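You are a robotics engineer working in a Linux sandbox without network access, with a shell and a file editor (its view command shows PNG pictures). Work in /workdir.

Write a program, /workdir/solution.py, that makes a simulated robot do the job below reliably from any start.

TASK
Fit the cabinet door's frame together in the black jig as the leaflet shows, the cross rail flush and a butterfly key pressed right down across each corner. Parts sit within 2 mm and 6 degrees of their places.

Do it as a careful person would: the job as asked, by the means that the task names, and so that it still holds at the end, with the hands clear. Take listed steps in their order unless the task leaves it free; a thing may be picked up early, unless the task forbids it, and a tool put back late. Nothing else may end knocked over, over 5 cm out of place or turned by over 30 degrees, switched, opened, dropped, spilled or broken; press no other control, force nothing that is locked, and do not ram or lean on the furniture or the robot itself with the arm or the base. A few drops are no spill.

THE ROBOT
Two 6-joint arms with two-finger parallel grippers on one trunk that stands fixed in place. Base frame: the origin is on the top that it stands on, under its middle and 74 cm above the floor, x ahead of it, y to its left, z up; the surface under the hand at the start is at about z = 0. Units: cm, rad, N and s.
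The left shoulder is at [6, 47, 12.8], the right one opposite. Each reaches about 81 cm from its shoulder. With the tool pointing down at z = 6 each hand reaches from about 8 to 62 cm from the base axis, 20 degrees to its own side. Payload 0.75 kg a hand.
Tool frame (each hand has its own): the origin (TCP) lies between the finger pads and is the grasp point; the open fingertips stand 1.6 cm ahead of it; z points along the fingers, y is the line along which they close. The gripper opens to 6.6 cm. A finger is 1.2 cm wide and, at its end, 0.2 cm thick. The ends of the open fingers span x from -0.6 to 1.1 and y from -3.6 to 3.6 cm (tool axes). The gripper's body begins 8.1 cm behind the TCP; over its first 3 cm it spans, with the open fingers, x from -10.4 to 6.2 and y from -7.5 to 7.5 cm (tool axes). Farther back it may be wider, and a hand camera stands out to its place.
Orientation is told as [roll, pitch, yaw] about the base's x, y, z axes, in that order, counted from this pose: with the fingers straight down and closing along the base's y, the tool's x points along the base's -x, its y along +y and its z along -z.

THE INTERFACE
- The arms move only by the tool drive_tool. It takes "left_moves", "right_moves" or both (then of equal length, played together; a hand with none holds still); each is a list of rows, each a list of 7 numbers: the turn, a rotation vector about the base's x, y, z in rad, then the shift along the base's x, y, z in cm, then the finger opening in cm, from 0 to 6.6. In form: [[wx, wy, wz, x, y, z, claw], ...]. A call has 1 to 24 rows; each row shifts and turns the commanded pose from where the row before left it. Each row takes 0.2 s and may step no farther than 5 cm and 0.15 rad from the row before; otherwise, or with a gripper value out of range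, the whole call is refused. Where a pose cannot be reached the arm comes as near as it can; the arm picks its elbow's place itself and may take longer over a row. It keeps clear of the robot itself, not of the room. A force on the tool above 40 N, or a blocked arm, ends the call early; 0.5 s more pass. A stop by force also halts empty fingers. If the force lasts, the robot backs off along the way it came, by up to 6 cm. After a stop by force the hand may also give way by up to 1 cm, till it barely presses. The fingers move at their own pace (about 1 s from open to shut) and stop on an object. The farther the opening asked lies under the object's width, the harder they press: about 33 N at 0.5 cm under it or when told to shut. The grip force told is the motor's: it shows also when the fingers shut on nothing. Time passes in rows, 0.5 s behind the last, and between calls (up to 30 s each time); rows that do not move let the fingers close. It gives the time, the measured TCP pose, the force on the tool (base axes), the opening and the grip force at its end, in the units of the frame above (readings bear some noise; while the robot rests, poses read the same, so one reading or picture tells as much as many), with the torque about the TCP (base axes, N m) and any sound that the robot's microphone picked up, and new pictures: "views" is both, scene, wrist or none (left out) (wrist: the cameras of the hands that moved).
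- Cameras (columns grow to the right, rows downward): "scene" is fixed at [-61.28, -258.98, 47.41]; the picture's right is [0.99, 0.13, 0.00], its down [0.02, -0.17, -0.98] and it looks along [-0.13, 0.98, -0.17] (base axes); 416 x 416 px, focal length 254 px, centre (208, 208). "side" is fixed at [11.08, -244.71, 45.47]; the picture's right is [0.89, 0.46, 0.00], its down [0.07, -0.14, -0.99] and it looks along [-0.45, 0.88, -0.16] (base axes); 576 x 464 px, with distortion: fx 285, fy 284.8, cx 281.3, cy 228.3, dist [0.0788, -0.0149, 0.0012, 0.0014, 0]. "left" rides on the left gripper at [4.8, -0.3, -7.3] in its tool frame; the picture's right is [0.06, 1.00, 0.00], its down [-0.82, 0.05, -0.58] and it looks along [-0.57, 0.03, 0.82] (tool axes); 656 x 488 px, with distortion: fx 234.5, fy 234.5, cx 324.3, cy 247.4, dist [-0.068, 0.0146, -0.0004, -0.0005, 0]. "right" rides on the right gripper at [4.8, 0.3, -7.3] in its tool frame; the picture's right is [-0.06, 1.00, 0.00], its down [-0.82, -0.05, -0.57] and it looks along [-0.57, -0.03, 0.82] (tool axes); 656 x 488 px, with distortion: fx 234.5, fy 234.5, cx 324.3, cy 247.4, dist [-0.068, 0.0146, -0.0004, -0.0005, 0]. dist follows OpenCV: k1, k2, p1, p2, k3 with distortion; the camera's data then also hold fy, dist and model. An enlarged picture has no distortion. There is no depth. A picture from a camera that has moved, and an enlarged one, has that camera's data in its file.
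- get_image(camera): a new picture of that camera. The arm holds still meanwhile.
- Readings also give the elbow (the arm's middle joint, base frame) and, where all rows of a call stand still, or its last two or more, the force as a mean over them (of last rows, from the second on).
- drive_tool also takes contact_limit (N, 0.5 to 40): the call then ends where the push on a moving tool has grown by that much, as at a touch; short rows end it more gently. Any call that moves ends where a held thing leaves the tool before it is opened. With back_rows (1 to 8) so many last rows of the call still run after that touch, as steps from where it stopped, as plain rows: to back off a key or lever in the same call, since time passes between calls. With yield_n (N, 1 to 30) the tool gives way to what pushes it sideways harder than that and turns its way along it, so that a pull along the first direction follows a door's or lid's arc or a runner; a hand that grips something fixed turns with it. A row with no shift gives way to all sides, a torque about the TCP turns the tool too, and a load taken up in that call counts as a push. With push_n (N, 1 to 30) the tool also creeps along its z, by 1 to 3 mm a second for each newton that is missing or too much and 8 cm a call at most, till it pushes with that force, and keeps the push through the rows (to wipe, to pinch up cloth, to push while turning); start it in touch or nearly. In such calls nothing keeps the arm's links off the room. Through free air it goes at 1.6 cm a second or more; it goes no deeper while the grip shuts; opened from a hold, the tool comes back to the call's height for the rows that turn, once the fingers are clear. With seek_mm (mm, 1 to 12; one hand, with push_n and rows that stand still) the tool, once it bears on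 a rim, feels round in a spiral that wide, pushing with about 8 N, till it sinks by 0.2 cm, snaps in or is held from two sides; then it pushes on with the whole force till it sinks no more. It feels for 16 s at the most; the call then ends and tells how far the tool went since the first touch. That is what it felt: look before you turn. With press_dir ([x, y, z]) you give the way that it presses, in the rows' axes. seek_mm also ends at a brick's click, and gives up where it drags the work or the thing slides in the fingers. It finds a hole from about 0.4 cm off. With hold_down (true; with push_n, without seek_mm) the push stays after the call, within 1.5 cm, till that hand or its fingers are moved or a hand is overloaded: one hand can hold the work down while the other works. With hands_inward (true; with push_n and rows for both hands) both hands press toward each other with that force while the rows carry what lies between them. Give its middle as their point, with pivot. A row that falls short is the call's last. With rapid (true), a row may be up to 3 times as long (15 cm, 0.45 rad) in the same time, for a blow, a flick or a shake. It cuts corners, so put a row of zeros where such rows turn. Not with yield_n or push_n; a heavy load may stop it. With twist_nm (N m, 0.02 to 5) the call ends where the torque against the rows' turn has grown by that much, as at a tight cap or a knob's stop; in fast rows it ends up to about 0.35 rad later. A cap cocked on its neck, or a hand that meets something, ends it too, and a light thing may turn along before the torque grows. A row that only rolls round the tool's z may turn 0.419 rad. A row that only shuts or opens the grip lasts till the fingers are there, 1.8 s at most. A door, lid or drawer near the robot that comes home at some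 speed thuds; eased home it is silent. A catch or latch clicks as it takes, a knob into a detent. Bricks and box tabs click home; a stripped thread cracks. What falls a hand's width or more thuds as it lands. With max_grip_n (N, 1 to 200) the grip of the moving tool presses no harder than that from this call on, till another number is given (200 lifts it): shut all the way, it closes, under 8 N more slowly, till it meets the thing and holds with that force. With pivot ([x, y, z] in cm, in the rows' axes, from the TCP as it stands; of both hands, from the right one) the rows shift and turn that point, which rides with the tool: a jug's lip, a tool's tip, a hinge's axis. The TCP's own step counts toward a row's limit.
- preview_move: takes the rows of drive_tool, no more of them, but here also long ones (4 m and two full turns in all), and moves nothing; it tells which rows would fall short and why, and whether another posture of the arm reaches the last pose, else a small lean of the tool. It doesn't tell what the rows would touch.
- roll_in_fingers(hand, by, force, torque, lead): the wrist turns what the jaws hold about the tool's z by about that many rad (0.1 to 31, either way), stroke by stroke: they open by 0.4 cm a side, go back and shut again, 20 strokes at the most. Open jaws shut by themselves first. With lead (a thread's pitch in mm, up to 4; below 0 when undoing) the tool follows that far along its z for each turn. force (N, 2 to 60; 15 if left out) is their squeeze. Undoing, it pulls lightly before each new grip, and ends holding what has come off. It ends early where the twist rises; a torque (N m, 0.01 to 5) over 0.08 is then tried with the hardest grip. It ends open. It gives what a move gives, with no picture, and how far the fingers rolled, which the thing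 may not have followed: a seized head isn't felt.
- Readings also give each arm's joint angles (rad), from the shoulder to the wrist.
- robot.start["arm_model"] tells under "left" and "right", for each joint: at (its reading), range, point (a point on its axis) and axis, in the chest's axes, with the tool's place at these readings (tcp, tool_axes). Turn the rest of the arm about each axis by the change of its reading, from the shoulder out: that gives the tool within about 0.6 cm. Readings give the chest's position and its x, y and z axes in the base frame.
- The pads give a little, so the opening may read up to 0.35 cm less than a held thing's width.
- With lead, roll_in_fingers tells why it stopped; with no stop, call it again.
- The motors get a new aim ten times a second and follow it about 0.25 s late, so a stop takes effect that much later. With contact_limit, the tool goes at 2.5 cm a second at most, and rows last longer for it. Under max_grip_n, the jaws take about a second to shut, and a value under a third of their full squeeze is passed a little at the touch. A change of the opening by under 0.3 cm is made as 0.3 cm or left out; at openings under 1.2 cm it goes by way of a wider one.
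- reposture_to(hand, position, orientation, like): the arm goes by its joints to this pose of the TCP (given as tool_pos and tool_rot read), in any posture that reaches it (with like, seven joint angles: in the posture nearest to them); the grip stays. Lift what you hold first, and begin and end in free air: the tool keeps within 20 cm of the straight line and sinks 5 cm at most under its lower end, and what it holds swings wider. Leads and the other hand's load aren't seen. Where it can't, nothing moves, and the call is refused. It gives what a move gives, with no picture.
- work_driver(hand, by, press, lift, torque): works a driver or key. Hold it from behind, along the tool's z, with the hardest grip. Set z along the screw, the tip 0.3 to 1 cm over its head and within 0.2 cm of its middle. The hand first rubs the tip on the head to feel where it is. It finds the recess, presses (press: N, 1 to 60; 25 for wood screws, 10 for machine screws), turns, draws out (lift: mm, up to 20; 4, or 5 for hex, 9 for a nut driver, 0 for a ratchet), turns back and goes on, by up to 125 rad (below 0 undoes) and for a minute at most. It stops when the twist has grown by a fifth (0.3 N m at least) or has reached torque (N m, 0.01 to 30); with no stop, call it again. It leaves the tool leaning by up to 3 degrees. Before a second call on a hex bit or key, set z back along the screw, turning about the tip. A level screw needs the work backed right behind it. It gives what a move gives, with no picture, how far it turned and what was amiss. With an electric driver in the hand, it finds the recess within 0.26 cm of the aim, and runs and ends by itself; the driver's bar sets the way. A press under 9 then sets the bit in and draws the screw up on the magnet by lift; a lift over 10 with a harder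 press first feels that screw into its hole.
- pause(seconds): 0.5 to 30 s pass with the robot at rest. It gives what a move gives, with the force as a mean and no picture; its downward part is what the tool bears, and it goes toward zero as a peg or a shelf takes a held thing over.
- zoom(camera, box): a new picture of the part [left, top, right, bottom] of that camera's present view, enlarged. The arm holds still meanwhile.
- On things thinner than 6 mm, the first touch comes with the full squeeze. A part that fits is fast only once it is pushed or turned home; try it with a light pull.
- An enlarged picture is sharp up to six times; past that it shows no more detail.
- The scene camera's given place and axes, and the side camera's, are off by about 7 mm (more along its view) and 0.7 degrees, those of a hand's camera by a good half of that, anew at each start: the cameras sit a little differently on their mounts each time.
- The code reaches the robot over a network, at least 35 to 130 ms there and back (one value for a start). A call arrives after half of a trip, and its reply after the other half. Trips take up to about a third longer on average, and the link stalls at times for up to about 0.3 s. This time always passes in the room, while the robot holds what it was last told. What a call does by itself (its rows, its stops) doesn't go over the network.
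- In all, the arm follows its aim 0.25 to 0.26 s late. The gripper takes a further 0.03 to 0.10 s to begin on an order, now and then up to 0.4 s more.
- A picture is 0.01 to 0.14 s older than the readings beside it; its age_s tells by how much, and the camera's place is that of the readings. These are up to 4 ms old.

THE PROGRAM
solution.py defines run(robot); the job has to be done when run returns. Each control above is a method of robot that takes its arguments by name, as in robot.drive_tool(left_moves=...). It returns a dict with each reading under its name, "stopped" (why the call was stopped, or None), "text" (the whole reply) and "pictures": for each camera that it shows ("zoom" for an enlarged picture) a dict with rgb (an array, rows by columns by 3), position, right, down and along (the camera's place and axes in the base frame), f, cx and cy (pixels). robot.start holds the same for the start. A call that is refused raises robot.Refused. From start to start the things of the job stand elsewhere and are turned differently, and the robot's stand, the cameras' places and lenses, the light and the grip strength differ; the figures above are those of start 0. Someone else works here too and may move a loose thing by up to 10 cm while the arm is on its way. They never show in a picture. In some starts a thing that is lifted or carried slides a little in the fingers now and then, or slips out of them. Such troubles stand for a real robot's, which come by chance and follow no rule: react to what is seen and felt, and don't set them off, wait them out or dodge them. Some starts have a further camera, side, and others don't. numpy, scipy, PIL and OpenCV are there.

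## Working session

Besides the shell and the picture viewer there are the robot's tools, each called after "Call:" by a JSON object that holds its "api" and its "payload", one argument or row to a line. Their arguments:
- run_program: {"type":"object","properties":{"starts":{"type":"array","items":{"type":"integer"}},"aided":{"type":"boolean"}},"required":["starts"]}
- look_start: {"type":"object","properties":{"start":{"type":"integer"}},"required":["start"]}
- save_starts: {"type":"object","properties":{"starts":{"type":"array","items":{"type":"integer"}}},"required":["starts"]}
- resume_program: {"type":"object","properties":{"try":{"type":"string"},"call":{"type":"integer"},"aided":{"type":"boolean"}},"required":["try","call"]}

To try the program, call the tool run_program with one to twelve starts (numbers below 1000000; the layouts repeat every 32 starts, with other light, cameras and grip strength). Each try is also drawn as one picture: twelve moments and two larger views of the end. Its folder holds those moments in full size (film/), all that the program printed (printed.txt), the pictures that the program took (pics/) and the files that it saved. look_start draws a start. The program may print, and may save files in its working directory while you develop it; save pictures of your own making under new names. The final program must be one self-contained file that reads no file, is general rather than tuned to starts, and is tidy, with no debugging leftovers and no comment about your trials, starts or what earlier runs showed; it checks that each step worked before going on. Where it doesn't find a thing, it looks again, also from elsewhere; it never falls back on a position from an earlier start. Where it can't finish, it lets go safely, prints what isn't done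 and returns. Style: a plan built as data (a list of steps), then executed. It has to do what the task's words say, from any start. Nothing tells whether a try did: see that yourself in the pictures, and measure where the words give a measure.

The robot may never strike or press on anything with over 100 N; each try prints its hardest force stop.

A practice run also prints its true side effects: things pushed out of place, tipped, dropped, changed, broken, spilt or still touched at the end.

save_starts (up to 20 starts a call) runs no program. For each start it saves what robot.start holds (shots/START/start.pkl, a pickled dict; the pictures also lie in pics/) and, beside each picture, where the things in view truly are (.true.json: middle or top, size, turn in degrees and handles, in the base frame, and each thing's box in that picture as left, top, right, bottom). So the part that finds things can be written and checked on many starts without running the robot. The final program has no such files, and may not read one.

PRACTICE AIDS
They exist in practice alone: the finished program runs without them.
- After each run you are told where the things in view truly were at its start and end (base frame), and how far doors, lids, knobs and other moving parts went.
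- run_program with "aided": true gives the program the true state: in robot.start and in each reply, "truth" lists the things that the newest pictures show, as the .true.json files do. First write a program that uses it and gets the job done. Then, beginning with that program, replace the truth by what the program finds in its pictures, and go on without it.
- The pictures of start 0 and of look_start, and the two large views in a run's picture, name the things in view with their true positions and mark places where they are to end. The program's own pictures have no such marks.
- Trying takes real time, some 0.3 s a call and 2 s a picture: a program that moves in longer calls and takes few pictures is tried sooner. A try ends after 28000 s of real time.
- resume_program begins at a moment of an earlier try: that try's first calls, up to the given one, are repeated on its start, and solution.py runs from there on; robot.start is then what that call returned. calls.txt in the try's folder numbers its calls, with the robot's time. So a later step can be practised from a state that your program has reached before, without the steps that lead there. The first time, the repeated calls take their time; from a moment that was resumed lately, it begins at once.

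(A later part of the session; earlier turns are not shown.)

```bash
cd /workdir && cat src/a_geometry.py src/b_vision.py
```

```text
"""Fit a cabinet door's frame together in its jig.

The jig's frame serves as the world: its origin is the middle of the jig's floor, x runs along the
door's short sides and y along its long rails. Lengths are in cm, angles in rad.

Both arms are first calibrated on the jig through their hand cameras. The parts are found in a top
view made of those cameras' pictures, and measured by fitting their edges.
"""
import contextlib
import itertools
from dataclasses import dataclass

import cv2
import numpy as np
from numpy.linalg import inv, norm
from scipy.optimize import least_squares
from scipy.spatial import ConvexHull
from scipy.spatial.transform import Rotation

UP = np.array([0.0, 0.0, 1.0])


class Trouble(Exception):
    """A step went wrong."""


class NoWay(Trouble):
    """An arm has not moved, for want of a way."""


# ---------------------------------------------------------------------------------------- poses

def pose(position=(0, 0, 0), turn=(0, 0, 0)):
    """4 x 4 pose from a position and a rotation vector, or a stack of poses from stacks."""
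    position, turn = np.broadcast_arrays(np.array(position, float), np.array(turn, float))
    result = np.zeros(position.shape[:-1] + (4, 4))
    turns = Rotation.from_rotvec(turn.reshape(-1, 3).copy()).as_matrix()
    result[..., :3, :3] = turns.reshape(position.shape + (3,))
    result[..., :3, 3] = position
    result[..., 3, 3] = 1
    return result


def level(x, y, z, yaw):
    return pose((x, y, z), UP * yaw)


def raised(frame, height):
    return pose(np.multiply.outer(height, UP)) @ frame


def rotvec(matrix):
    turns = Rotation.from_matrix(matrix[..., :3, :3].reshape(-1, 3, 3)).as_rotvec()
    return turns.reshape(matrix.shape[:-2] + (3,))


def twist(vector):
    return pose(vector[..., :3], vector[..., 3:])


def untwist(frame):
    return np.concatenate([frame[..., :3, 3], rotvec(frame)], -1)


def step_between(start, end):
    """Shift and turn from start to end, both along the axes in which the poses are given."""
    turn = rotvec(end[..., :3, :3] @ start[..., :3, :3].swapaxes(-1, -2))
    return np.concatenate([end[..., :3, 3] - start[..., :3, 3], turn], -1)


def apply(frame, points):
    return np.asarray(points) @ frame[..., :3, :3].swapaxes(-1, -2) + frame[..., None, :3, 3]


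def unit(vectors):
    return vectors / np.maximum(norm(vectors, axis=-1, keepdims=True), 1e-9)


def dot(a, b):
    return (a * b).sum(-1)


def wrap(angle):
    return (angle + np.pi) % (2 * np.pi) - np.pi


def yaw_of(frame):
    return np.arctan2(-frame[..., 0, 1], frame[..., 1, 1])


def tilt_of(frame):
    return np.arccos(np.clip(frame[..., 2, 2], -1, 1))


DOWN = pose(turn=(0, np.pi, 0))


# --------------------------------------------------------------------------------------- shapes

def block(corners):
    """A convex body as its bounding planes."""
    return np.unique(ConvexHull(corners).equations.round(6), axis=0)


def box(*values):
    """All combinations of the values given for each axis."""
    return list(itertools.product(*values))


def lattice(*ranges):
    """Points that fill a box."""
    return box(*(np.linspace(low, high, int((high - low) / 3) + 2) for low, high in ranges))


def circle(radius):
    angles = np.arange(16) * np.pi / 8
    return radius * np.c_[np.cos(angles), np.sin(angles)]


def upright(outline, bottom, top):
    return block([(*corner, z) for corner in outline for z in (bottom, top)])


def rectangle(xs, ys):
    return np.array([(xs[0], ys[0]), (xs[1], ys[0]), (xs[1], ys[1]), (xs[0], ys[1])])


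def mirrored(outline):
    """Complete the half of an outline that has x > 0."""
    outline = np.array(outline, float)
    return np.vstack([outline, outline[::-1] * (-1, 1)])


def ring(outline, z):
    """The sides of an outline at height z, anticlockwise: their ends and their normals."""
    corners = np.c_[np.reshape(outline, (-1, 2)), np.full(len(outline), z)]
    if np.cross(corners, np.roll(corners, -1, 0))[:, 2].sum() < 0:
        corners = corners[::-1]
    ends = np.roll(corners, -1, 0)
    return corners, ends, np.cross(unit(ends - corners), UP)


FACES = np.array([(0, 0, 1), (0, 0, -1), (0, 1, 0), (0, -1, 0)])  # that a part can lie on


class Shape:
    """Upright prisms (foot outline, top outline, bottom, top), kept as points along their edges,
    each with the normals of its two faces, and as convex blocks that hide and obstruct things.
    Of a dim shape, only the edges of the upper face show."""

    def __init__(self, prisms, bevel, spacing, pale=False, dim=False, blocks=None):
        edges = []
        for foot, head, bottom, top in prisms:
            edges += [(a, b, normal, UP) for a, b, normal in zip(*ring(head, top))]
            corners, ends, normals = ring(foot, bottom)
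            for a, b, normal, before in zip(corners, ends, normals, np.roll(normals, 1, 0)):
                edges.append((a, b, normal, -UP))
                if np.cross(before, normal)[2] > 0.6:
                    edges.append((a, a + (top - bottom) * UP, normal, before))
        samples = []
        for a, b, first, second in edges:
            count = int(norm(b - a) / spacing)
            for share in np.arange(1, count) / count:
                samples.append((a + share * (b - a), unit(b - a), first, second))
        self.points, self.along, self.first, self.second = np.array(samples).swapaxes(0, 1)
        self.tops = [np.array(head, float) for _, head, _, _ in prisms if len(head)]
        self.height = max(top for *_, top in prisms)
        self.bevel, self.pale, self.dim = bevel, pale, dim
        self.blocks = blocks or [upright(head, 0, self.height) for head in self.tops]

    def edges_from(self, eye, up):
        """Where the rounded edges appear from eye, the way across them, which of them stand out,
        which bound the upper face, and where that, being better lit, is paler than the beyond."""
        sight, face = unit(eye - self.points), FACES[np.argmax(FACES @ (up + 0.3 * unit(eye)))]
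        middle = self.first + self.second
        upper = np.where((self.first @ face > self.second @ face)[:, None], self.first, self.second)
        seen = dot(upper, sight), dot(middle - upper, sight)
        across = unit(np.cross(self.along, sight))
        outward = across * np.sign(dot(across, middle))[:, None]
        bulge = np.where((np.minimum(*seen) > 0)[:, None], unit(middle), outward)
        core = self.points - self.bevel * middle / (1 + dot(self.first, self.second))[:, None]
        across[dot(across, middle - upper) < 0] *= -1
        return (core + self.bevel * bulge, across, np.maximum(*seen) > 0.25, upper @ face > 0.8,
                (upper @ up > 0.8) & (self.pale | (seen[1] > 0.1)))


THICKNESS, WIDTH, POCKET_FLOOR = 1.8, 4.0, 0.6
KEY_INSET = 2.2  # of a key's middle from the door's edges
DOOR_X, DOOR_Y = 19.0, 26.0
TABLE_Z = -1.5
BOARD = rectangle((-11.35, 11.35), (-14.85, 14.85))


def tumbled(turn):
    """A turn of a part about its middle."""
    return pose(UP * THICKNESS / 2, turn) @ pose(-UP * THICKNESS / 2)


def mitred_shape(length, socket):
    """A rail or side along x with its outer edge at -y and half a key pocket in each mitre."""
    half = WIDTH / 2
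    tip, heel = (length / 2, -half), (length / 2 - WIDTH, half)
    along, inward = unit(np.array([-1.0, 1.0])), unit(np.array([-1.0, -1.0]))
    pocket = [tip + (KEY_INSET * np.sqrt(2) + a) * along + b * inward
              for a, b in ((-0.49, 0), (-0.905, 1.535), (0.905, 1.535), (0.49, 0))]
    dovetail = [(0.855, half), (1.355, half - 2.01)] if socket else []
    top = mirrored([tip, *pocket, heel, *dovetail])
    return Shape([(mirrored([tip, heel]), top, 0, THICKNESS)], 0.05, 0.2, pale=True)


def cross_shape():
    """A bar along x with a dovetail on the upper half of each end."""
    bar = rectangle((-5.45, 5.45), (-1.29, 1.29))
    tail = np.array([(5.45, -0.78), (7.45, -1.29), (7.45, 1.29), (5.45, 0.78)])
    return Shape([(bar, mirrored([bar[1], *tail, bar[2]]), 0, THICKNESS),
                  *((foot, (), THICKNESS / 2, THICKNESS) for foot in (tail, -tail))],
                 0.04, 0.12, dim=True)


def key_shape():
    outline = [(1.5, -0.84), (1.5, 0.84), (0, 0.425), (-1.5, 0.84), (-1.5, -0.84), (0, -0.425)]
    return Shape([(outline, outline, 0, 2.0)], 0.03, 0.12)


def jig_shape():
    """Four corner stops and four square stops on a board."""
    corner = np.array([(9.55, 13.05), (5.31, 13.05), (5.31, 14.83),
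                       (11.33, 14.83), (11.33, 8.81), (9.55, 8.81)])
    square = rectangle((3.08, 5.48), (6.58, 8.98))
    solids = [box((5.31, 11.33), (13.05, 14.83), (0, 1.0)),
              box((9.55, 11.33), (8.81, 14.83), (0, 1.0)),
              box((3.08, 5.48), (6.58, 8.98), (0, 0.8))]
    prisms, blocks = [], [upright(BOARD, TABLE_Z, 0)]
    for signs in itertools.product((1, -1), repeat=2):
        prisms += [(corner * signs, corner * signs, 0, 1.0),
                   (square * signs, square * signs, 0, 0.8)]
        blocks += [block(np.multiply(solid, (*signs, 1))) for solid in solids]
    return Shape(prisms, 0.12, 0.3, pale=True, blocks=blocks)


JIG = jig_shape()
OVER_JIG = upright(BOARD, TABLE_Z, 5)
TABLE = upright(rectangle((-200, 200), (-200, 200)), -20, TABLE_Z)
SANDER = [upright(rectangle((-9.5, 14), (55, 79)), TABLE_Z, 8),  # the machine next to the jig
          upright(circle(3.5) + (2, 66), TABLE_Z, 19)]
FURNITURE = [TABLE, *SANDER, *JIG.blocks]


def placed_blocks(blocks, frame):
    return [planes @ inv(frame) for planes in blocks]


def flattened(blocks, factor):
    """The same blocks, for gaps in which the room above them counts so many times over."""
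    return [planes * np.where(planes[:, 2:3] > 0.9, factor, 1) for planes in blocks]


def gaps_to(blocks, points):
    """For each block, a lower bound on each point's distance from it; below 0 inside."""
    gaps = [(points @ planes[:, :3].T + planes[:, 3]).max(-1) for planes in blocks]
    return np.reshape(gaps, (len(blocks), *points.shape[:-1]))


def gap_to(blocks, points):
    return gaps_to(blocks, points).min(0, initial=np.inf)


def hidden_by(blocks, points, eye):
    """Which points have a block between them and the eye."""
    hidden = np.zeros(len(points), bool)
    for planes in blocks:
        here = points @ planes[:, :3].T + planes[:, 3]
        there = planes[:, :3] @ eye + planes[:, 3]
        crossing = here / np.where(here == there, 1e-9, here - there)
        enters = np.where(here > 0, np.where(there > 0, 2, crossing), 0).max(1)
        leaves = np.where((here <= 0) & (there > 0), crossing, 1).min(1)
        hidden |= (enters < leaves) & (leaves * norm(eye - points, axis=1) > 0.15)
    return hidden


def finger_corners(opening, side, margin=0.0):
    """One finger, in the tool's frame."""
    inner = opening / 2 - margin
    tip = box((-0.2 - margin, 0.9 + margin), (inner, opening / 2 + 0.2 + margin), [1.6 + margin])
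    root = box((-1.4 - margin, 3.65 + margin), (inner, opening / 2 + 2.0 + margin), [-7.3])
    return np.array(tip + root) * (1, side, 1)


TIP = np.array([0.35, 0, 1.6])
PALM = [lattice((-2.5, 4), (-7.5, 7.5), (-11, -7.5)),
        lattice((-10.4, 6.2), (-2.2, 2.2), (-13, -7.2)),
        lattice((-4, 4), (-4, 4), (-24, -16))]


def hand_blocks(opening):
    return [block(corners) for corners in (*PALM, *(finger_corners(opening, s) for s in (1, -1)))]


def hand_points(opening):
    """Points all over the hand, in the tool's frame."""
    fingers = np.array([finger_corners(opening, side) for side in (1, -1)])
    tips, roots = fingers[:, :4].reshape(-1, 3), fingers[:, 4:].reshape(-1, 3)
    shares = (0, 0.07, 0.15, 0.25, 0.4, 0.6, 0.8)
    return np.vstack(PALM + [tips + share * (roots - tips) for share in shares])


# --------------------------------------------------------------------------------------- vision

def camera_pose(picture):
    axes = np.column_stack([picture["right"], picture["down"], picture["along"]])
    return pose(picture["position"], rotvec(axes))


class View:
    """A picture from a hand's camera, placed in the world by that arm's calibration."""

    def __init__(self, arm, picture):
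        self.arm, self.width = arm, arm.width
        self.joints = arm.joints_for(camera_pose(picture) @ inv(arm.mount), arm.joints)
        self.image = cv2.GaussianBlur(picture["rgb"].astype(np.float32), (0, 0), 0.7)
        self.focal = picture["f"]
        self.centre = np.array([picture["cx"], picture["cy"]]) - 0.5
        self.distortion = picture.get("dist", np.zeros(5))
        self.refresh()

    def refresh(self):
        self.tool, self.camera = self.arm.tool(self.joints), self.arm.camera(self.joints)
        self.eye = self.camera[:3, 3]

    def project(self, points):
        local = (points - self.eye) @ self.camera[:3, :3]
        ray = local[..., :2] / np.maximum(local[..., 2:], 0.1)
        r2, xy = dot(ray, ray)[..., None], ray[..., :1] * ray[..., 1:]
        k1, k2, p1, p2, k3 = self.distortion
        bent = (ray * (1 + r2 * (k1 + r2 * (k2 + r2 * k3)))
                + 2 * xy * (p1, p2) + (r2 + 2 * ray ** 2) * (p2, p1))
        return self.focal * bent + self.centre

    def colours(self, points):
        """The colours at a table (rows x columns x 3) of points."""
        pixels = self.project(points).astype(np.float32)
        return cv2.remap(self.image, pixels, None, cv2.INTER_LINEAR,
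                         borderMode=cv2.BORDER_REPLICATE)

    def shows(self, points, screens=(), margin=0.25):
        """Which points are in the picture, clear of the fingers and of the blocks in screens."""
        pixels = self.project(points)
        shown = ((pixels > 4) & (pixels < np.subtract(self.image.shape[1::-1], 5))).all(1)
        fingers = [block(apply(self.tool, finger_corners(self.width, side, margin)))
                   for side in (1, -1)]
        shown[shown] = ~hidden_by([*fingers, *screens], points[shown], self.eye)
        return shown

    def match(self, shape, frame, screens, margin, radius):
        """Look across each visible edge point of a shape for the step in colour that it makes.

        Gives the points and the ways across (in the shape's frame), how far off the steps are,
        how strong they are, and the size of a pixel there."""
        eye = apply(inv(frame), self.eye)[0]
        points, across, facing, on_top, paler = shape.edges_from(eye, frame[2, :3])
        chosen = facing & (on_top | (radius < 0.35 and not shape.dim))
        chosen[chosen] = self.shows(apply(frame, points[chosen]), screens, margin)
        points, across, along = points[chosen], across[chosen], shape.along[chosen]
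        if not len(points):
            return points, across, *np.zeros((3, 0))
        pixel = (apply(frame, points) - self.eye) @ self.camera[:3, 2] / self.focal
        reach = np.maximum(radius, 1.5 * pixel)[:, None]
        shares = np.linspace(-1, 1, 25)
        offsets, half = reach * shares, np.maximum(pixel[:, None], reach / 12)

        def profile(distances):
            line = points[:, None] + across[:, None] * distances[..., None]
            return sum(self.colours(apply(frame, line + (side * along)[:, None]))
                       for side in (-0.06, 0, 0.06)) / 3

        inner, outer = profile(offsets - half), profile(offsets + half)
        step = (inner - outer) / (20 + (inner + outer).mean((1, 2), keepdims=True) / 2)
        light = step.mean(2, keepdims=True)
        strength = norm(light + 2.5 * (step - light), axis=2)
        strength[paler[chosen]] *= light[paler[chosen], :, 0] > 0
        before, here, after = strength[:, :-2], strength[:, 1:-1], strength[:, 2:]
        peaks = here * (here >= before) * (here > after)
        merit = np.minimum(peaks, 0.2 + 0.2 * peaks) * np.exp(-shares[1:-1] ** 2)
        best = np.arange(len(points)), merit.argmax(1)
        between = (before - after)[best] / np.minimum(2 * (before - 2 * here + after)[best], -1e-6)
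        found = offsets[:, 1:-1][best] + np.clip(between, -0.5, 0.5) * reach[:, 0] / 12
        return points, across, found, peaks[best], pixel


@dataclass
class Fit:
    frame: np.ndarray        # the shape's pose
    information: np.ndarray  # inverse covariance of a twist in the shape's frame
    score: float             # the share of its visible edge points that the pictures bear out
    count: int               # how many edge points are visible

    @property
    def evidence(self):
        return (self.score - 0.5) * self.count


def fit(shape, start, views, spread, radii, screens=(), margin=0.25):
    """Move a shape from start, where it lies to within spread (a twist), onto the pictured edges,
    looking for them within each of the radii in turn, but not within margin of the fingers."""
    prior, frame = np.diag(1 / np.square(spread)), start
    for radius in radii:
        points, across, found, strength, pixel = (
            np.concatenate(column) for column in
            zip(*(view.match(shape, frame, screens, margin, radius) for view in views)))
        jacobian = np.c_[across, np.cross(points, across)]
        noise = np.hypot(0.5 * pixel, max(0.02, 0.2 * radius))
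        so_far, change = untwist(inv(start) @ frame), np.zeros(6)
        for loose in (4, 3, 2, 1.5, 1.5):
            misfit = (found - jacobian @ change) / noise
            weights = (strength > 0.03) / (1 + (misfit / loose) ** 2) ** 2 / (4 * noise ** 2)
            information = jacobian.T @ (weights[:, None] * jacobian)
            change = np.linalg.solve(information + prior,
                                     jacobian.T @ (weights * found) - prior @ so_far)
        frame = frame @ twist(change)
    agrees = (strength > 0.05) & (abs(found - jacobian @ change) < 1.3 * noise)
    return Fit(frame, information, agrees.sum() / max(len(agrees), 1), len(agrees))


class Grid:
    """Square cells on a level plane; a map over them has y down its rows and x along them."""

    def __init__(self, low, high, z, cell):
        xs, ys = (np.arange(a, b, cell) for a, b in zip(low[:2], high[:2]))
        self.points = np.dstack([*np.meshgrid(xs, ys), np.full((len(ys), len(xs)), z)])
        self.cell = cell

    def paint(self, view, screens=()):
        """What a view shows of the plane, and where it shows it."""
        shown = view.shows(self.points.reshape(-1, 3), screens).reshape(self.points.shape[:2])
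        return view.colours(self.points), shown

    def stencil(self, outlines, yaw, radius, scale=1.0):
        """The outlines turned by yaw, filled in on a square of cells."""
        size = int(radius / self.cell)
        stencil = np.zeros((2 * size + 1, 2 * size + 1), np.uint8)
        turn = level(0, 0, 0, yaw)[:2, :2] * scale / self.cell
        corners = [np.int32(np.round((outline @ turn.T + size) * 16)) for outline in outlines]
        return cv2.fillPoly(stencil, corners, 1, shift=4).astype(np.float32)


def spot_jig(view, around):
    """Where the jig's pattern of pale stops on a dark board best fits a view, and how well."""
    grid = Grid(around - 45, around + 45, around[2], 0.4)
    colours, shown = grid.paint(view)
    light = np.log(colours.mean(2) + 10)
    light = np.where(shown, np.clip(light - np.median(light[shown]), -0.4, 0.4), 0)
    light = cv2.GaussianBlur(light.astype(np.float32), (0, 0), 1.2)
    best = (-np.inf, None)
    for yaw, scale in itertools.product(np.arange(-15, 15) * np.pi / 30, (0.9, 1.0, 1.1)):
        stops = grid.stencil(JIG.tops, yaw, 21, scale)
        board = grid.stencil([BOARD], yaw, 21, scale) * (1 - stops)
        near = cv2.dilate(stops, np.ones((9, 9))) * board
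        kernel = 2 * stops / stops.sum() - board / board.sum() - near / near.sum()
        scores = cv2.filter2D(light, -1, kernel, borderType=cv2.BORDER_CONSTANT)
        if scores.max() > best[0]:
            spot = grid.points[np.unravel_index(scores.argmax(), scores.shape)]
            spot = view.eye + (spot - view.eye) / scale
            best = (scores.max(), level(*(spot - JIG.height * UP), yaw))
    return best
```

```bash
cd /workdir && cat src/b_finding.py src/c_arm.py
```

```text
# ------------------------------------------------------------------------------- finding things

ON_EDGE = box((np.pi / 2, -np.pi / 2), [0], [0])
ON_END = rotvec(pose(turn=np.outer(np.arange(6) * np.pi / 6, UP)) @ pose(turn=(0, np.pi / 2, 0)))
BAR_FALLS = (*box([0], np.add.outer((0, np.pi), (0, 0.1, -0.1, 0.22, -0.22)).flat, [0]), *ON_EDGE)
KEY_FALLS = (*box((0, 0.5, -0.5), (0, 0.4, -0.4), (0, 0.4, -0.4)), *ON_EDGE, *ON_END)


@dataclass
class Grip:
    yaw: float   # of the hand against the part
    span: float  # the part's width between the fingers
    slack: tuple = (0.4, 0.1, 0.4, 0.012, 0.08, 0.012)  # how it may shift and turn there
    cost: float = 0


@dataclass(eq=False)
class Kind:
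    name: str
    shape: Shape
    count: int
    approach: tuple               # the stations on its way in, as (y, z) from its place
    grips: tuple                  # the first serves to fit it, the others only to lay it elsewhere
    grip_spots: tuple = (0,)      # where along it the fingers may hold it
    grip_height: float = 0.45     # of the fingertips over its underside
    most_lean: float = 0.75       # of the hand, about the line along which the fingers close
    turns: tuple = (0,)           # the turns about the vertical that leave it the same
    tight_way: float = np.pi / 2  # the direction in which its fit is the closest
    guided: tuple = (0.7, 0.7)    # from how far over it on its place guides it, along x and y
    home: tuple = (0.18, 0.3)     # how far over its place it may be let go, at first and at last
    proud: float = 0              # how far it may stand out for a press to take it home
    falls: tuple = BAR_FALLS      # the turns that a fall may leave it with


LOOSELY = (0.3, 0.3, 0.4, 0.1, 0.1, 0.1)
RAIL = Kind("long rail", mitred_shape(DOOR_Y, True), 2, ((0, 1.35),), (Grip(0, WIDTH),),
            grip_spots=(-1.3, 1.3, -3, 3, -5, 5))
# A side comes in from outside, just over the stops, so that its mitres push the rails into line.
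SIDE = Kind("short side", mitred_shape(DOOR_X, False), 2, ((-0.35, 2.15), (-0.35, 1.5), (0, 1.35)),
            (Grip(0, WIDTH),), grip_spots=(0, -1.5, 1.5, -3, 3))
CROSS = Kind("cross rail", cross_shape(), 1, ((0, 2.15),), (Grip(0, 2.58),),
             grip_spots=(0, -1.5, 1.5, -3, 3), turns=(0, np.pi), tight_way=0,
             guided=(1.5, 0.6), home=(0.18, 0.6), proud=1.1)
KEY = Kind("butterfly key", key_shape(), 4, ((0, 1.55),),
           (Grip(np.pi / 2, 3.0, (0.1, 0.4, 0.4, 0.15, 0.012, 0.03)), Grip(0, 1.45, LOOSELY, 0.4),
            Grip(np.pi / 2 + 0.5, 3.4, LOOSELY, 2), Grip(np.pi / 2 - 0.5, 3.4, LOOSELY, 2)),
           grip_height=1.1, most_lean=1.05, turns=(0, np.pi), tight_way=0, guided=(0.9, 0.9),
           home=(0.7, 0.8), proud=0.65, falls=KEY_FALLS)
KINDS = (RAIL, SIDE, CROSS, KEY)


@dataclass(eq=False)
class Part:
    kind: Kind
    frame: np.ndarray
    seen: Fit = None  # by which it was found

    @property
    def blocks(self):
        return placed_blocks(self.kind.shape.blocks, self.frame)

    @property
    def points(self):
        return apply(self.frame, self.kind.shape.points)

    @property
    def roll(self):
        """By how many quarter turns about its length it lies on another face than it should."""
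        return round(np.arctan2(self.frame[2, 1], self.frame[2, 2]) / (np.pi / 2))


def blocks_of(parts):
    return [planes for part in parts for planes in part.blocks]


def distinct(parts):
    """The parts without those that overlap an earlier one of the same wood."""
    kept = []
    for part in parts:
        shape = part.kind.shape
        core = apply(part.frame, shape.points * (0.8, 0.5, 0) + UP * shape.height / 2)
        if all((gap_to(other.blocks, core) < 0).mean() < 0.2
               for other in kept if other.kind.shape.pale == shape.pale):
            kept.append(part)
    return kept


class TopView:
    """The table from above, merged from the views that look the most steeply down on each spot."""

    def __init__(self, views, low, high):
        self.grid, self.views = Grid(low, high, TABLE_Z + THICKNESS, 0.2), views
        total, weights = 0, 1e-9
        for view in views:
            colours, shown = self.grid.paint(view)
            weight = (shown * unit(view.eye - self.grid.points)[..., 2] ** 12)[..., None]
            total, weights = total + colours * weight, weights + weight
        shown = weights[..., 0] > 1e-4
        bare = shown & (gap_to([OVER_JIG], self.grid.points) > 1)
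        colours = total / weights
        colours[~shown] = usual = np.median(colours[bare], axis=0)
        table = cv2.medianBlur(np.where(bare[..., None], colours, usual).astype(np.uint8), 101)
        red, green, blue = cv2.split(np.log((colours + 10) / (table + 10.0)).astype(np.float32))
        self.light = (red + green + blue) / 3
        self.red = 2 * red - green - blue
        self.white = np.log(colours.min(2) + 10).astype(np.float32)

    def spots(self, likeness, outlines, yaws, least):
        """Scores and poses, best first, at which outlines enclose a patch of high likeness."""
        radius = norm(np.vstack(outlines), axis=1).max() + 1.5
        best, turns = np.zeros((2, *likeness.shape))
        for yaw in yaws:
            inside = self.grid.stencil(outlines, yaw, radius)
            around = cv2.dilate(inside, np.ones((9, 9))) - inside
            scores = cv2.filter2D(likeness, -1, inside / inside.sum() - around / around.sum(),
                                  borderType=cv2.BORDER_CONSTANT)
            turns, best = np.where(scores > best, yaw, turns), np.maximum(scores, best)
        while best.max() > least:
            cell = np.unravel_index(best.argmax(), best.shape)
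            yield best[cell], level(*self.grid.points[cell][:2], TABLE_Z, turns[cell])
            best[norm(self.grid.points - self.grid.points[cell], axis=2) < 2.5] = 0

    def spots_of(self, kind, least, scale=1.0, doubtful=False):
        """Where the wood and the outline of a kind show. doubtful cells count neither way."""
        if kind.shape.pale:
            likeness = np.where(doubtful, np.float32(0.4), np.clip(self.light / 0.3, 0, 1))
        else:
            likeness = np.clip(self.red / 0.3, 0, 1) * (self.light < 0.05) * (self.red < 0.6)
        yaws = np.arange(0, 2 * np.pi / len(kind.turns), 0.08 if kind.shape.pale else 0.12)
        return self.spots(likeness, [scale * top for top in kind.shape.tops], yaws, least)

    def flat_parts(self, barred):
        """The parts that lie flat on the table outside the barred blocks, the surest first."""
        candidates = []
        for kind in KINDS:
            spots = ((likeness, frame) for likeness, frame in self.spots_of(kind, 0.4)
                     if gap_to(barred, frame[:3, 3] + UP) > 0)
            for likeness, frame in itertools.islice(spots, 8):
                points = Part(kind, frame).points[::5]
                views = sorted(self.views, key=lambda view: (
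                    view.shows(points) * unit(view.eye - points)[:, 2] ** 2).sum())
                fits = [fit(kind.shape, frame, [view], (1, 1, 0.1, 0.01, 0.01, 0.1),
                            (0.8, 0.5, 0.3, 0.2)) for view in views[-3:]]
                weights = [rank * (seen.count + 1) for rank, seen in enumerate(fits, 1)]
                score = np.average([seen.score for seen in fits], weights=weights)
                if score > 0.68 and likeness * score > 0.46:
                    seen = max(fits, key=lambda seen: seen.evidence)
                    candidates.append((likeness * score, Part(kind, seen.frame, seen)))
        return [part for _, part in sorted(candidates, key=lambda candidate: -candidate[0])]

    def fallen_parts(self, kind, views, known):
        """The parts of a kind that may lie here in any way, on the table or on the known things,
        as views from different sides show them."""
        eye, shape, spread = self.views[0].eye, kind.shape, (1, 1, 1, 0.2, 0.2, 0.2)
        screens = JIG.blocks + blocks_of(known)
        solid = [TABLE, *JIG.blocks, *placed_blocks(screens, pose(UP * (POCKET_FLOOR - THICKNESS)))]
        doubtful = hidden_by(screens, self.grid.points.reshape(-1, 3), eye)
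        spots = self.spots_of(kind, 0.2, 1.06, doubtful.reshape(self.light.shape))
        middle = self.grid.points.mean((0, 1))
        spots = sorted(itertools.islice(spots, 20),
                       key=lambda spot: 0.015 * norm(spot[1][:3, 3] - middle) - spot[0])
        for _, spot in spots[:8]:
            sight = spot[:3, 3] + THICKNESS * UP - eye
            for top, fall in itertools.product((0.3, 1.5, 2.7, 3.8), kind.falls):
                under = eye + sight * (top - eye[2]) / sight[2] - shape.height * UP
                start = level(*under, yaw_of(spot)) @ tumbled(fall)
                seen = fit(shape, start, views, spread, (1, 0.7, 0.5), screens)
                if seen.score > 0.6:
                    seen = fit(shape, seen.frame, views, spread, (0.3, 0.2, 0.2), screens)
                    part = Part(kind, seen.frame, seen)
                    if (seen.score > 0.65 and seen.count > 0.35 * len(shape.points)
                            and norm(seen.frame[2, :3] - start[2, :3]) < 0.3
                            and gap_to(solid, part.points).min() > -0.3
                            and gap_to([TABLE, *screens], part.points).min() < 0.5):
                        yield part

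    def tall_things(self):
        """Blocks around the leaflet, found by its white foot behind the jig, and the red sleeve."""
        edge = np.clip((self.white - np.roll(self.white, 6, axis=1)) / 0.15, -1, 1)
        feet = self.spots(edge, [rectangle((0, 1.2), (-21, 21))], np.arange(-0.3, 0.3, 0.02), 0.5)
        feet = (frame for _, frame in feet if 12.6 < frame[0, 3] < 25)
        wedge = block([(x, y, z) for x, z in ((-1, 0), (12.5, 27), (20, 0)) for y in (-22.5, 22.5)])
        sleeves = self.spots(np.clip(self.red / 0.4 - 1, 0, 1), [circle(2.1)], [0], 0.4)
        return ([wedge @ inv(frame) for frame in itertools.islice(feet, 1)]
                + [upright(circle(3.2), 0, 8) @ inv(frame) for _, frame in sleeves])


# ------------------------------------------------------------------------------------------ arm

OPEN = 6.6
MOVING = [0, 1, 3, 4, 5, 6]  # of the seven joints in the readings
REACH = 45  # at which the shoulder's sag and friction are given; they grow with it
SAG = np.array([0, -0.018, -0.013, 0, 0, 0])  # a joint's lag under the arm's weight
SAG_GAIN = np.array([0.6, 0.9, 0.4, 0.4, 0.3, 0.4])
FRICTION = np.array([0.004, 0.011, 0.009, 0.002, 0.002, 0.002])  # a joint's lag behind its aim
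STIFFNESS = 25000  # of the big joints, in N cm per rad
MOST_TRIM = np.array([0.3, 0.3, 0, 0, 0, 0.03])  # by which the wrist is aimed past its goal
# Spread of the calibration: base shift and turn, joint offsets, camera shift and turn.
CALIBRATION_SPREAD = np.array([5, 5, 2, 0.003, 0.003, 0.3, 0.001, 0.02, 0.02, 0.07, 0.07, 0.07,
                               0.4, 0.4, 0.6, 0.01, 0.01, 0.01])
AMPLE_PLAY, LEAST_PLAY = 0.07, 0.02  # to a joint's limit: where the arm works, and on its way


def wrist_of(tool):
    return tool[..., :3, 3] - 20 * tool[..., :3, 2]


class Arm:
    """One arm: its kinematics, its calibration against the jig, and its moves."""

    def __init__(self, robot, side):
        self.robot, self.side = robot, side
        start = robot.start
        model, chest = start["arm_model"][side], np.array(start["chest position"])
        self.zero, self.limits = np.array(model["at"])[MOVING], np.array(model["range"])[MOVING]
        self.axes = unit(np.array(model["axis"])[MOVING])
        self.sense = np.sign(self.axes[0, 2])
        self.pivots = np.array(model["point"])[MOVING] + chest
        self.tool_at_zero = pose(model["tcp"] + chest, rotvec(np.transpose(model["tool_axes"])))
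        self.joints, self.opening = self.zero, OPEN
        self.read(start)
        self.aim, self.sag = self.joints, SAG.copy()
        self.trim, self.pushed, self.idle_force = np.zeros(6), 0.0, 0.0
        self.mount = inv(self.chain(self.joints)[0]) @ camera_pose(start["pictures"][side])
        self.base, self.calibration, self.sightings = np.eye(4), np.zeros(18), []
        self.mishaps = []  # poses of the tool at which something went wrong

    # Kinematics

    def chain(self, joints):
        """The tool's pose in the base frame as the robot reads it, and its Jacobian."""
        turns = pose(turn=self.axes * (joints - self.zero)[..., None])
        turns[..., :3, 3] = self.pivots - dot(turns[..., :3, :3], self.pivots[:, None])
        links = np.stack(list(itertools.accumulate(np.moveaxis(turns, -3, 0), np.matmul)), -3)
        axes = dot(links[..., :3, :3], self.axes[:, None])
        pivots = dot(links[..., :3, :3], self.pivots[:, None]) + links[..., :3, 3]
        tool = links[..., -1, :, :] @ self.tool_at_zero
        jacobian = np.concatenate([np.cross(axes, tool[..., None, :3, 3] - pivots), axes], -1)
        return tool, jacobian.swapaxes(-1, -2)

    def joints_for(self, target, joints):
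        """Invert the chain, starting from the joints given."""
        for _ in range(25):
            tool, jacobian = self.chain(joints)
            flipped = jacobian.swapaxes(-1, -2)
            change = np.linalg.solve(flipped @ jacobian + 1e-6 * np.eye(6),
                                     flipped @ step_between(tool, target)[..., None])[..., 0]
            joints = joints + change / np.maximum(1, abs(change).max(-1, keepdims=True) / 0.3)
            if abs(change).max() < 1e-6:
                break
        return joints

    def tool(self, joints=None, calibration=None):
        """The tool's true pose in the world."""
        joints = self.joints if joints is None else joints
        calibration = self.calibration if calibration is None else calibration
        return self.base @ twist(calibration[:6]) @ self.chain(joints + calibration[6:12])[0]

    def camera(self, joints, calibration=None):
        calibration = self.calibration if calibration is None else calibration
        return self.tool(joints, calibration) @ self.mount @ twist(calibration[12:])

    @property
    def origin(self):
        """The base frame in the world."""
        return self.base @ twist(self.calibration[:6])

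    @property
    def shoulder(self):
        return apply(self.origin, self.pivots[1])[0]

    @property
    def rest(self):
        """A pose of the tool that is high up and out of the other arm's way."""
        outwards = pose(self.pivots[1], 0.8 * np.sign(self.pivots[1, 1]) * UP)
        return self.origin @ outwards @ pose((27, 0, 19)) @ DOWN

    def solve(self, goals):
        """Joints for true poses of the tool, and the play that they leave to their limits."""
        targets = inv(self.origin) @ goals
        wrist = wrist_of(targets) - self.pivots[1]
        bearing = np.arctan2(wrist[..., 1], wrist[..., 0])
        seed = np.zeros(bearing.shape + (6,)) + (0, 0.3, 1.5, 0, 1.3, 0)
        seed[..., 0] = self.sense * bearing
        seed[..., 5] = self.sense * wrap(bearing - yaw_of(targets))
        joints = self.joints_for(targets, seed)
        reached = norm(step_between(self.chain(joints)[0], targets), axis=-1) < 0.01
        joints = joints - self.calibration[6:12]
        play = np.minimum(joints - self.limits[:, 0], self.limits[:, 1] - joints).min(-1)
        play = np.min([play, (joints[..., 2] - 0.4) / 3, (joints[..., 4] - 0.1) / 2], axis=0)
        return joints, np.where(reached, play, -1)

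    def learn(self, view, seen):
        """Recalibrate, given where the jig appears in a view. Like postures count the most."""
        covariance = inv(seen.information + np.diag([0.1] * 3 + [30] * 3))
        self.sightings.append((view.joints, inv(seen.frame) @ view.camera, covariance))
        joints, cameras, covariances = map(np.array, zip(*self.sightings))
        doubt = 0.01 + 0.05 * np.minimum(norm(joints - view.joints, axis=1), 1)
        floor = np.diag([1, 1, 1] + [0.003] * 3) * doubt[:, None, None] ** 2
        weights = inv(np.linalg.cholesky(covariances + floor))

        def misfit(calibration):
            errors = untwist(self.camera(joints, calibration) @ inv(cameras))
            return np.r_[dot(weights, errors[:, None]).ravel(), calibration / CALIBRATION_SPREAD]

        self.calibration = least_squares(misfit, self.calibration, x_scale=CALIBRATION_SPREAD,
                                         loss="soft_l1", f_scale=3).x
        view.refresh()

    # Readings and pictures

    def read(self, reply):
        turn = Rotation.from_euler("xyz", reply[self.side + "_tool_rot"]).as_rotvec()
        self.joints = self.joints_for(pose(reply[self.side + "_tool_pos"], turn) @ DOWN,
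                                      np.array(reply[self.side + "_joint angles"])[MOVING])
        self.width = reply[self.side + "_grip_width"]
        self.force = reply[self.side + "_contact_force"][2]

    @property
    def give(self):
        """By how much the tool yields to each newton from below."""
        return np.square(self.chain(self.joints)[1][2]).sum() / STIFFNESS

    @property
    def push(self):
        """How hard the tool bears down. Friction can feign that in the force as read and in the
        way that the tool has failed to make, so both have to tell of it."""
        return min(self.force - self.idle_force + 1, self.pushed / self.give)

    def look(self):
        view = View(self, self.robot.get_image(camera=self.side)["pictures"][self.side])
        self.joints = view.joints
        return view

    def zoom(self, view, points):
        """An enlarged picture of the part of a view that holds the points."""
        size = np.array(view.image.shape[1::-1])
        pixels = np.clip(view.project(points), 0, size)
        half = np.maximum(np.ptp(pixels, axis=0) / 2 + 10, size / 10)
        middle = np.clip((pixels.min(0) + pixels.max(0)) / 2, half, size - half)
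        corners = np.clip([middle - half, middle + half], 0, size).astype(int)
        reply = self.robot.zoom(camera=self.side, box=corners.ravel().tolist())
        return View(self, reply["pictures"]["zoom"])

    # Moves

    def drive(self, aims, **options):
        """Lead the joints' aims through a list."""
        tools = self.chain(np.vstack([self.aim, aims]))[0]
        rows = []
        for step in step_between(tools[:-1], tools[1:]):
            count = int(max(norm(step[:3]) / 4.5, norm(step[3:]) / 0.14)) + 1
            rows += [[*map(float, np.roll(step, 3) / count), float(self.opening)]] * count
        for first in range(0, len(rows), 24):
            moves = {self.side + "_moves": rows[first:first + 24]}
            reply = self.robot.drive_tool(**moves, **options)
            self.read(reply)
            if reply["stopped"] or "out of reach" in reply["text"]:
                self.aim = self.joints
                self.mishaps.append(self.tool(aims[-1]))
                raise Trouble(f"the {self.side} arm was stopped ({reply['stopped']})")
        self.aim = aims[-1]

    def take_command(self):
        """Give the arm a pose outright, so that the aim which rows count from is known."""
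        here, self.aim = self.chain(self.joints)[0], self.joints
        outwards = unit((here[:3, 3] - self.pivots[1]) * (1, 1, 0))
        for up, out in ((1, 0), (1, -2), (2, 2), (2, -6), (4, 4)):
            goal = pose(up * UP + out * outwards) @ here
            angles = Rotation.from_matrix((goal @ DOWN)[:3, :3]).as_euler("xyz")
            with contextlib.suppress(self.robot.Refused):
                self.read(self.robot.reposture_to(
                    hand=self.side, position=goal[:3, 3].tolist(), orientation=angles.tolist(),
                    like=np.insert(self.joints, 2, 0).tolist()))
                self.aim = self.joints_for(goal, self.joints)
                return

    def burden(self, joints):
        """By what factor the sag and the friction of each joint have grown."""
        burden = np.ones(joints.shape)
        burden[..., 1] = abs(self.chain(joints)[1][..., 2, 1]) / REACH
        return burden

    def follow(self, path, trend=0):
        """Go through free air along a list of joint values, leading each joint by its sag and its
        friction, ready to go on by trend. Where the joints end up tells more about the sag."""
        trail = np.vstack([self.joints, path])
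        lead = np.tanh((np.diff(trail, axis=0) + trend) / 0.002)
        burden = self.burden(path)
        aims = path + burden * (self.sag + FRICTION * lead)
        self.drive([*aims, aims[-1]])
        self.trim, self.pushed, self.idle_force = np.zeros(6), 0.0, np.clip(self.force, 0, 5)
        way = np.round(lead[-1]) * ((self.joints - trail[-2]) * lead[-1] > 0.001)
        lag = (self.aim - self.joints) / burden[-1] - self.sag
        lag -= np.where(way, way * FRICTION, np.clip(lag, -FRICTION, FRICTION))
        self.sag = np.clip(self.sag + SAG_GAIN * lag, SAG - 0.025, SAG + 0.025)

    def relax(self):
        """Take the strain out of the arm, so that it doesn't spring when it is set free."""
        self.drive([self.joints + self.burden(self.joints) * self.sag] * 2)

    def creep(self, miss, sink, wiggle=None):
        """A small step: down by sink, and sideways to make up for a miss. That is left to the
        wrist, which hardly sticks. A wiggle goes from there to either side and back. The way
        down that the tool fails to make adds up in pushed: it bears on something."""
        jacobian, height = self.chain(self.joints + self.calibration[6:12])[1], self.tool()[2, 3]

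        def by_wrist(step):
            wanted = (*step[:2] @ self.origin[:2, :2], step[5])
            return np.r_[0, 0, 0, np.linalg.solve(jacobian[[0, 1, 5], 3:], wanted)]

        self.trim = np.clip(self.trim + 0.5 * miss, -MOST_TRIM, MOST_TRIM)
        aim = np.r_[self.aim[:3], (self.joints + self.sag)[3:]] + by_wrist(miss + self.trim)
        aim += np.linalg.solve(jacobian, (0, 0, -sink - jacobian[2] @ (aim - self.aim), 0, 0, 0))
        if wiggle is None:
            self.drive([aim, aim])
        else:
            swings = (0.5, 1, 1, 0.5, 0, -0.5, -1, -1, -0.5, 0, 0)
            self.drive(aim + np.outer(swings, by_wrist(wiggle)))
        self.pushed = max(0, self.pushed + sink + self.tool()[2, 3] - height)

    def miss(self, goal, held):
        """The step that takes a frame which rides on the tool to a goal."""
        return step_between(self.tool() @ held, goal)

    def close_in(self, goal, held):
        """Come down most of the way to a goal below, which sets the sticky joints going."""
        for share in (0.7, 0.5):
            above = -self.miss(goal, held)[2]
            if above > 0.6:
                heights = share * above - np.array([0, 1.5])
                (here, below), play = self.solve(raised(goal, heights) @ inv(held))
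                if play.min() < 0:
                    raise NoWay(f"the {self.side} arm is at the end of its reach")
                self.follow(here[None], below - here)

    def lower(self, goal, held, within, lever):
        """Creep down to a goal, or to a touch just above it, and on until it is met sideways, also
        at a lever's distance."""
        for _ in range(16):
            miss = self.miss(goal, held)
            down = -miss[2] < (0.12 if self.push < 6 else 0.5)
            if down and np.hypot(norm(miss[:2]), lever * miss[5]) < within:
                break
            if self.push > 16:
                raise Trouble(f"something is under the {self.side} hand")
            self.creep(miss, 0 if down else min(-0.7 * miss[2], 0.4))

    def line(self, start, goal, pull=0.0):
        """Poses from start to goal that swing the wrist about the shoulder, drawn in by pull."""
        turned = np.diff(self.solve(np.array([start, goal]))[0], axis=0)[0] * self.sense
        wrists = wrist_of(np.array([start, goal])) - self.shoulder
        radii, bearings = np.hypot(*wrists.T[:2]), np.arctan2(wrists[:, 1], wrists[:, 0])
        swing, spin = turned[0], turned[0] - turned[5]
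        swing += wrap(bearings[1] - bearings[0] - swing)
        spin += wrap(yaw_of(goal) - yaw_of(start) - spin)
        lean = rotvec(level(0, 0, 0, -spin) @ goal @ inv(start))
        length = norm([swing * radii.mean(), np.ptp(radii) + 2 * abs(pull), np.ptp(wrists[:, 2])])
        count = int(max(length / 2.5, (abs(spin) + norm(lean)) / 0.1)) + 2
        share = np.arange(1, count + 1) / count
        share -= np.sin(2 * np.pi * share) / (4 * np.pi)
        radius = np.interp(share, (0, 1), radii) - pull * np.sin(np.pi * share)
        bearing = bearings[0] + swing * share
        frames = pose(turn=np.outer(share * spin, UP)) @ pose(turn=np.outer(share, lean)) @ start
        wrists = self.shoulder[:2] + radius[:, None] * np.c_[np.cos(bearing), np.sin(bearing)]
        frames[:, :2, 3] += wrists - wrist_of(frames)[:, :2]
        frames[:, 2, 3] = np.interp(share, (0, 1), (start[2, 3], goal[2, 3]))
        return frames

    def route(self, start, goal, points, obstacles, lowest):
        """Joints along a way that keeps points of the tool's frame off the obstacles, and between
        its ends above the height lowest, or None."""
        ends = np.array([start, goal])
        margins = np.minimum(0.8, gaps_to(obstacles, apply(ends, points)).min((1, 2)) - 0.1)
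        bottoms = apply(ends, points)[..., 2].min(1)
        for height, pull in itertools.product((lowest, 4, 10, 22), (0, 6, -6, 12, -12, 20)):
            stations = [start, *raised(ends, np.maximum(height - bottoms, 0)), goal]
            legs = [self.line(a, b, p) for a, b, p in zip(stations, stations[1:], (0, pull, 0))
                    if p or not np.allclose(a, b)]
            frames = np.vstack(legs or [[goal]])
            if all(gaps_to(obstacles, apply(frames, points)).min((1, 2)) > margins):
                path, play = self.solve(frames)
                if (play[len(play) // 4:].min() > 0 and play.min() > -0.5 and play[-1] > LEAST_PLAY
                        and abs(np.diff(path, axis=0)).max(initial=0) < 0.6):
                    return path
        return None

    def lift(self, height):
        """Go straight up, as far as the arm reaches."""
        path, play = self.solve(raised(self.tool(), np.linspace(0, height, int(height / 1.2) + 2)))
        self.follow(path[1:][play[1:] > -0.02] if play[1] > -0.02 else self.joints[None])

    def slide(self, goal):
        """Go straight to a pose nearby."""
        path, play = self.solve(self.line(self.tool(), goal))
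        if play.min() < -0.02:
            raise NoWay(f"the {self.side} arm is at the end of its reach")
        self.follow(path)

    def grip(self, opening):
        self.opening = opening
        try:
            self.drive([self.aim] * 2)
        except Trouble:
            self.take_command()

    def viewpoints(self, target, distance, turn, slant):
        """Poses within reach, turned from straight down, that show target. The first are those
        that lean outwards by slant."""
        away = target - self.shoulder
        lean, way = np.array(box(np.arange(0, 1.1, 0.1), (0, 1, -1, 2, -2, np.pi))).T
        heading = np.arctan2(away[1], away[0]) + way
        leans = pose(target, lean[:, None] * np.c_[np.sin(heading), -np.cos(heading), 0 * lean])
        goals = leans @ pose(turn=turn) @ DOWN @ pose((-2, 0, -distance))
        goals = goals[np.argsort(abs(lean - slant) + 0.15 * abs(way))]
        return goals[self.solve(goals)[1] > AMPLE_PLAY]
```

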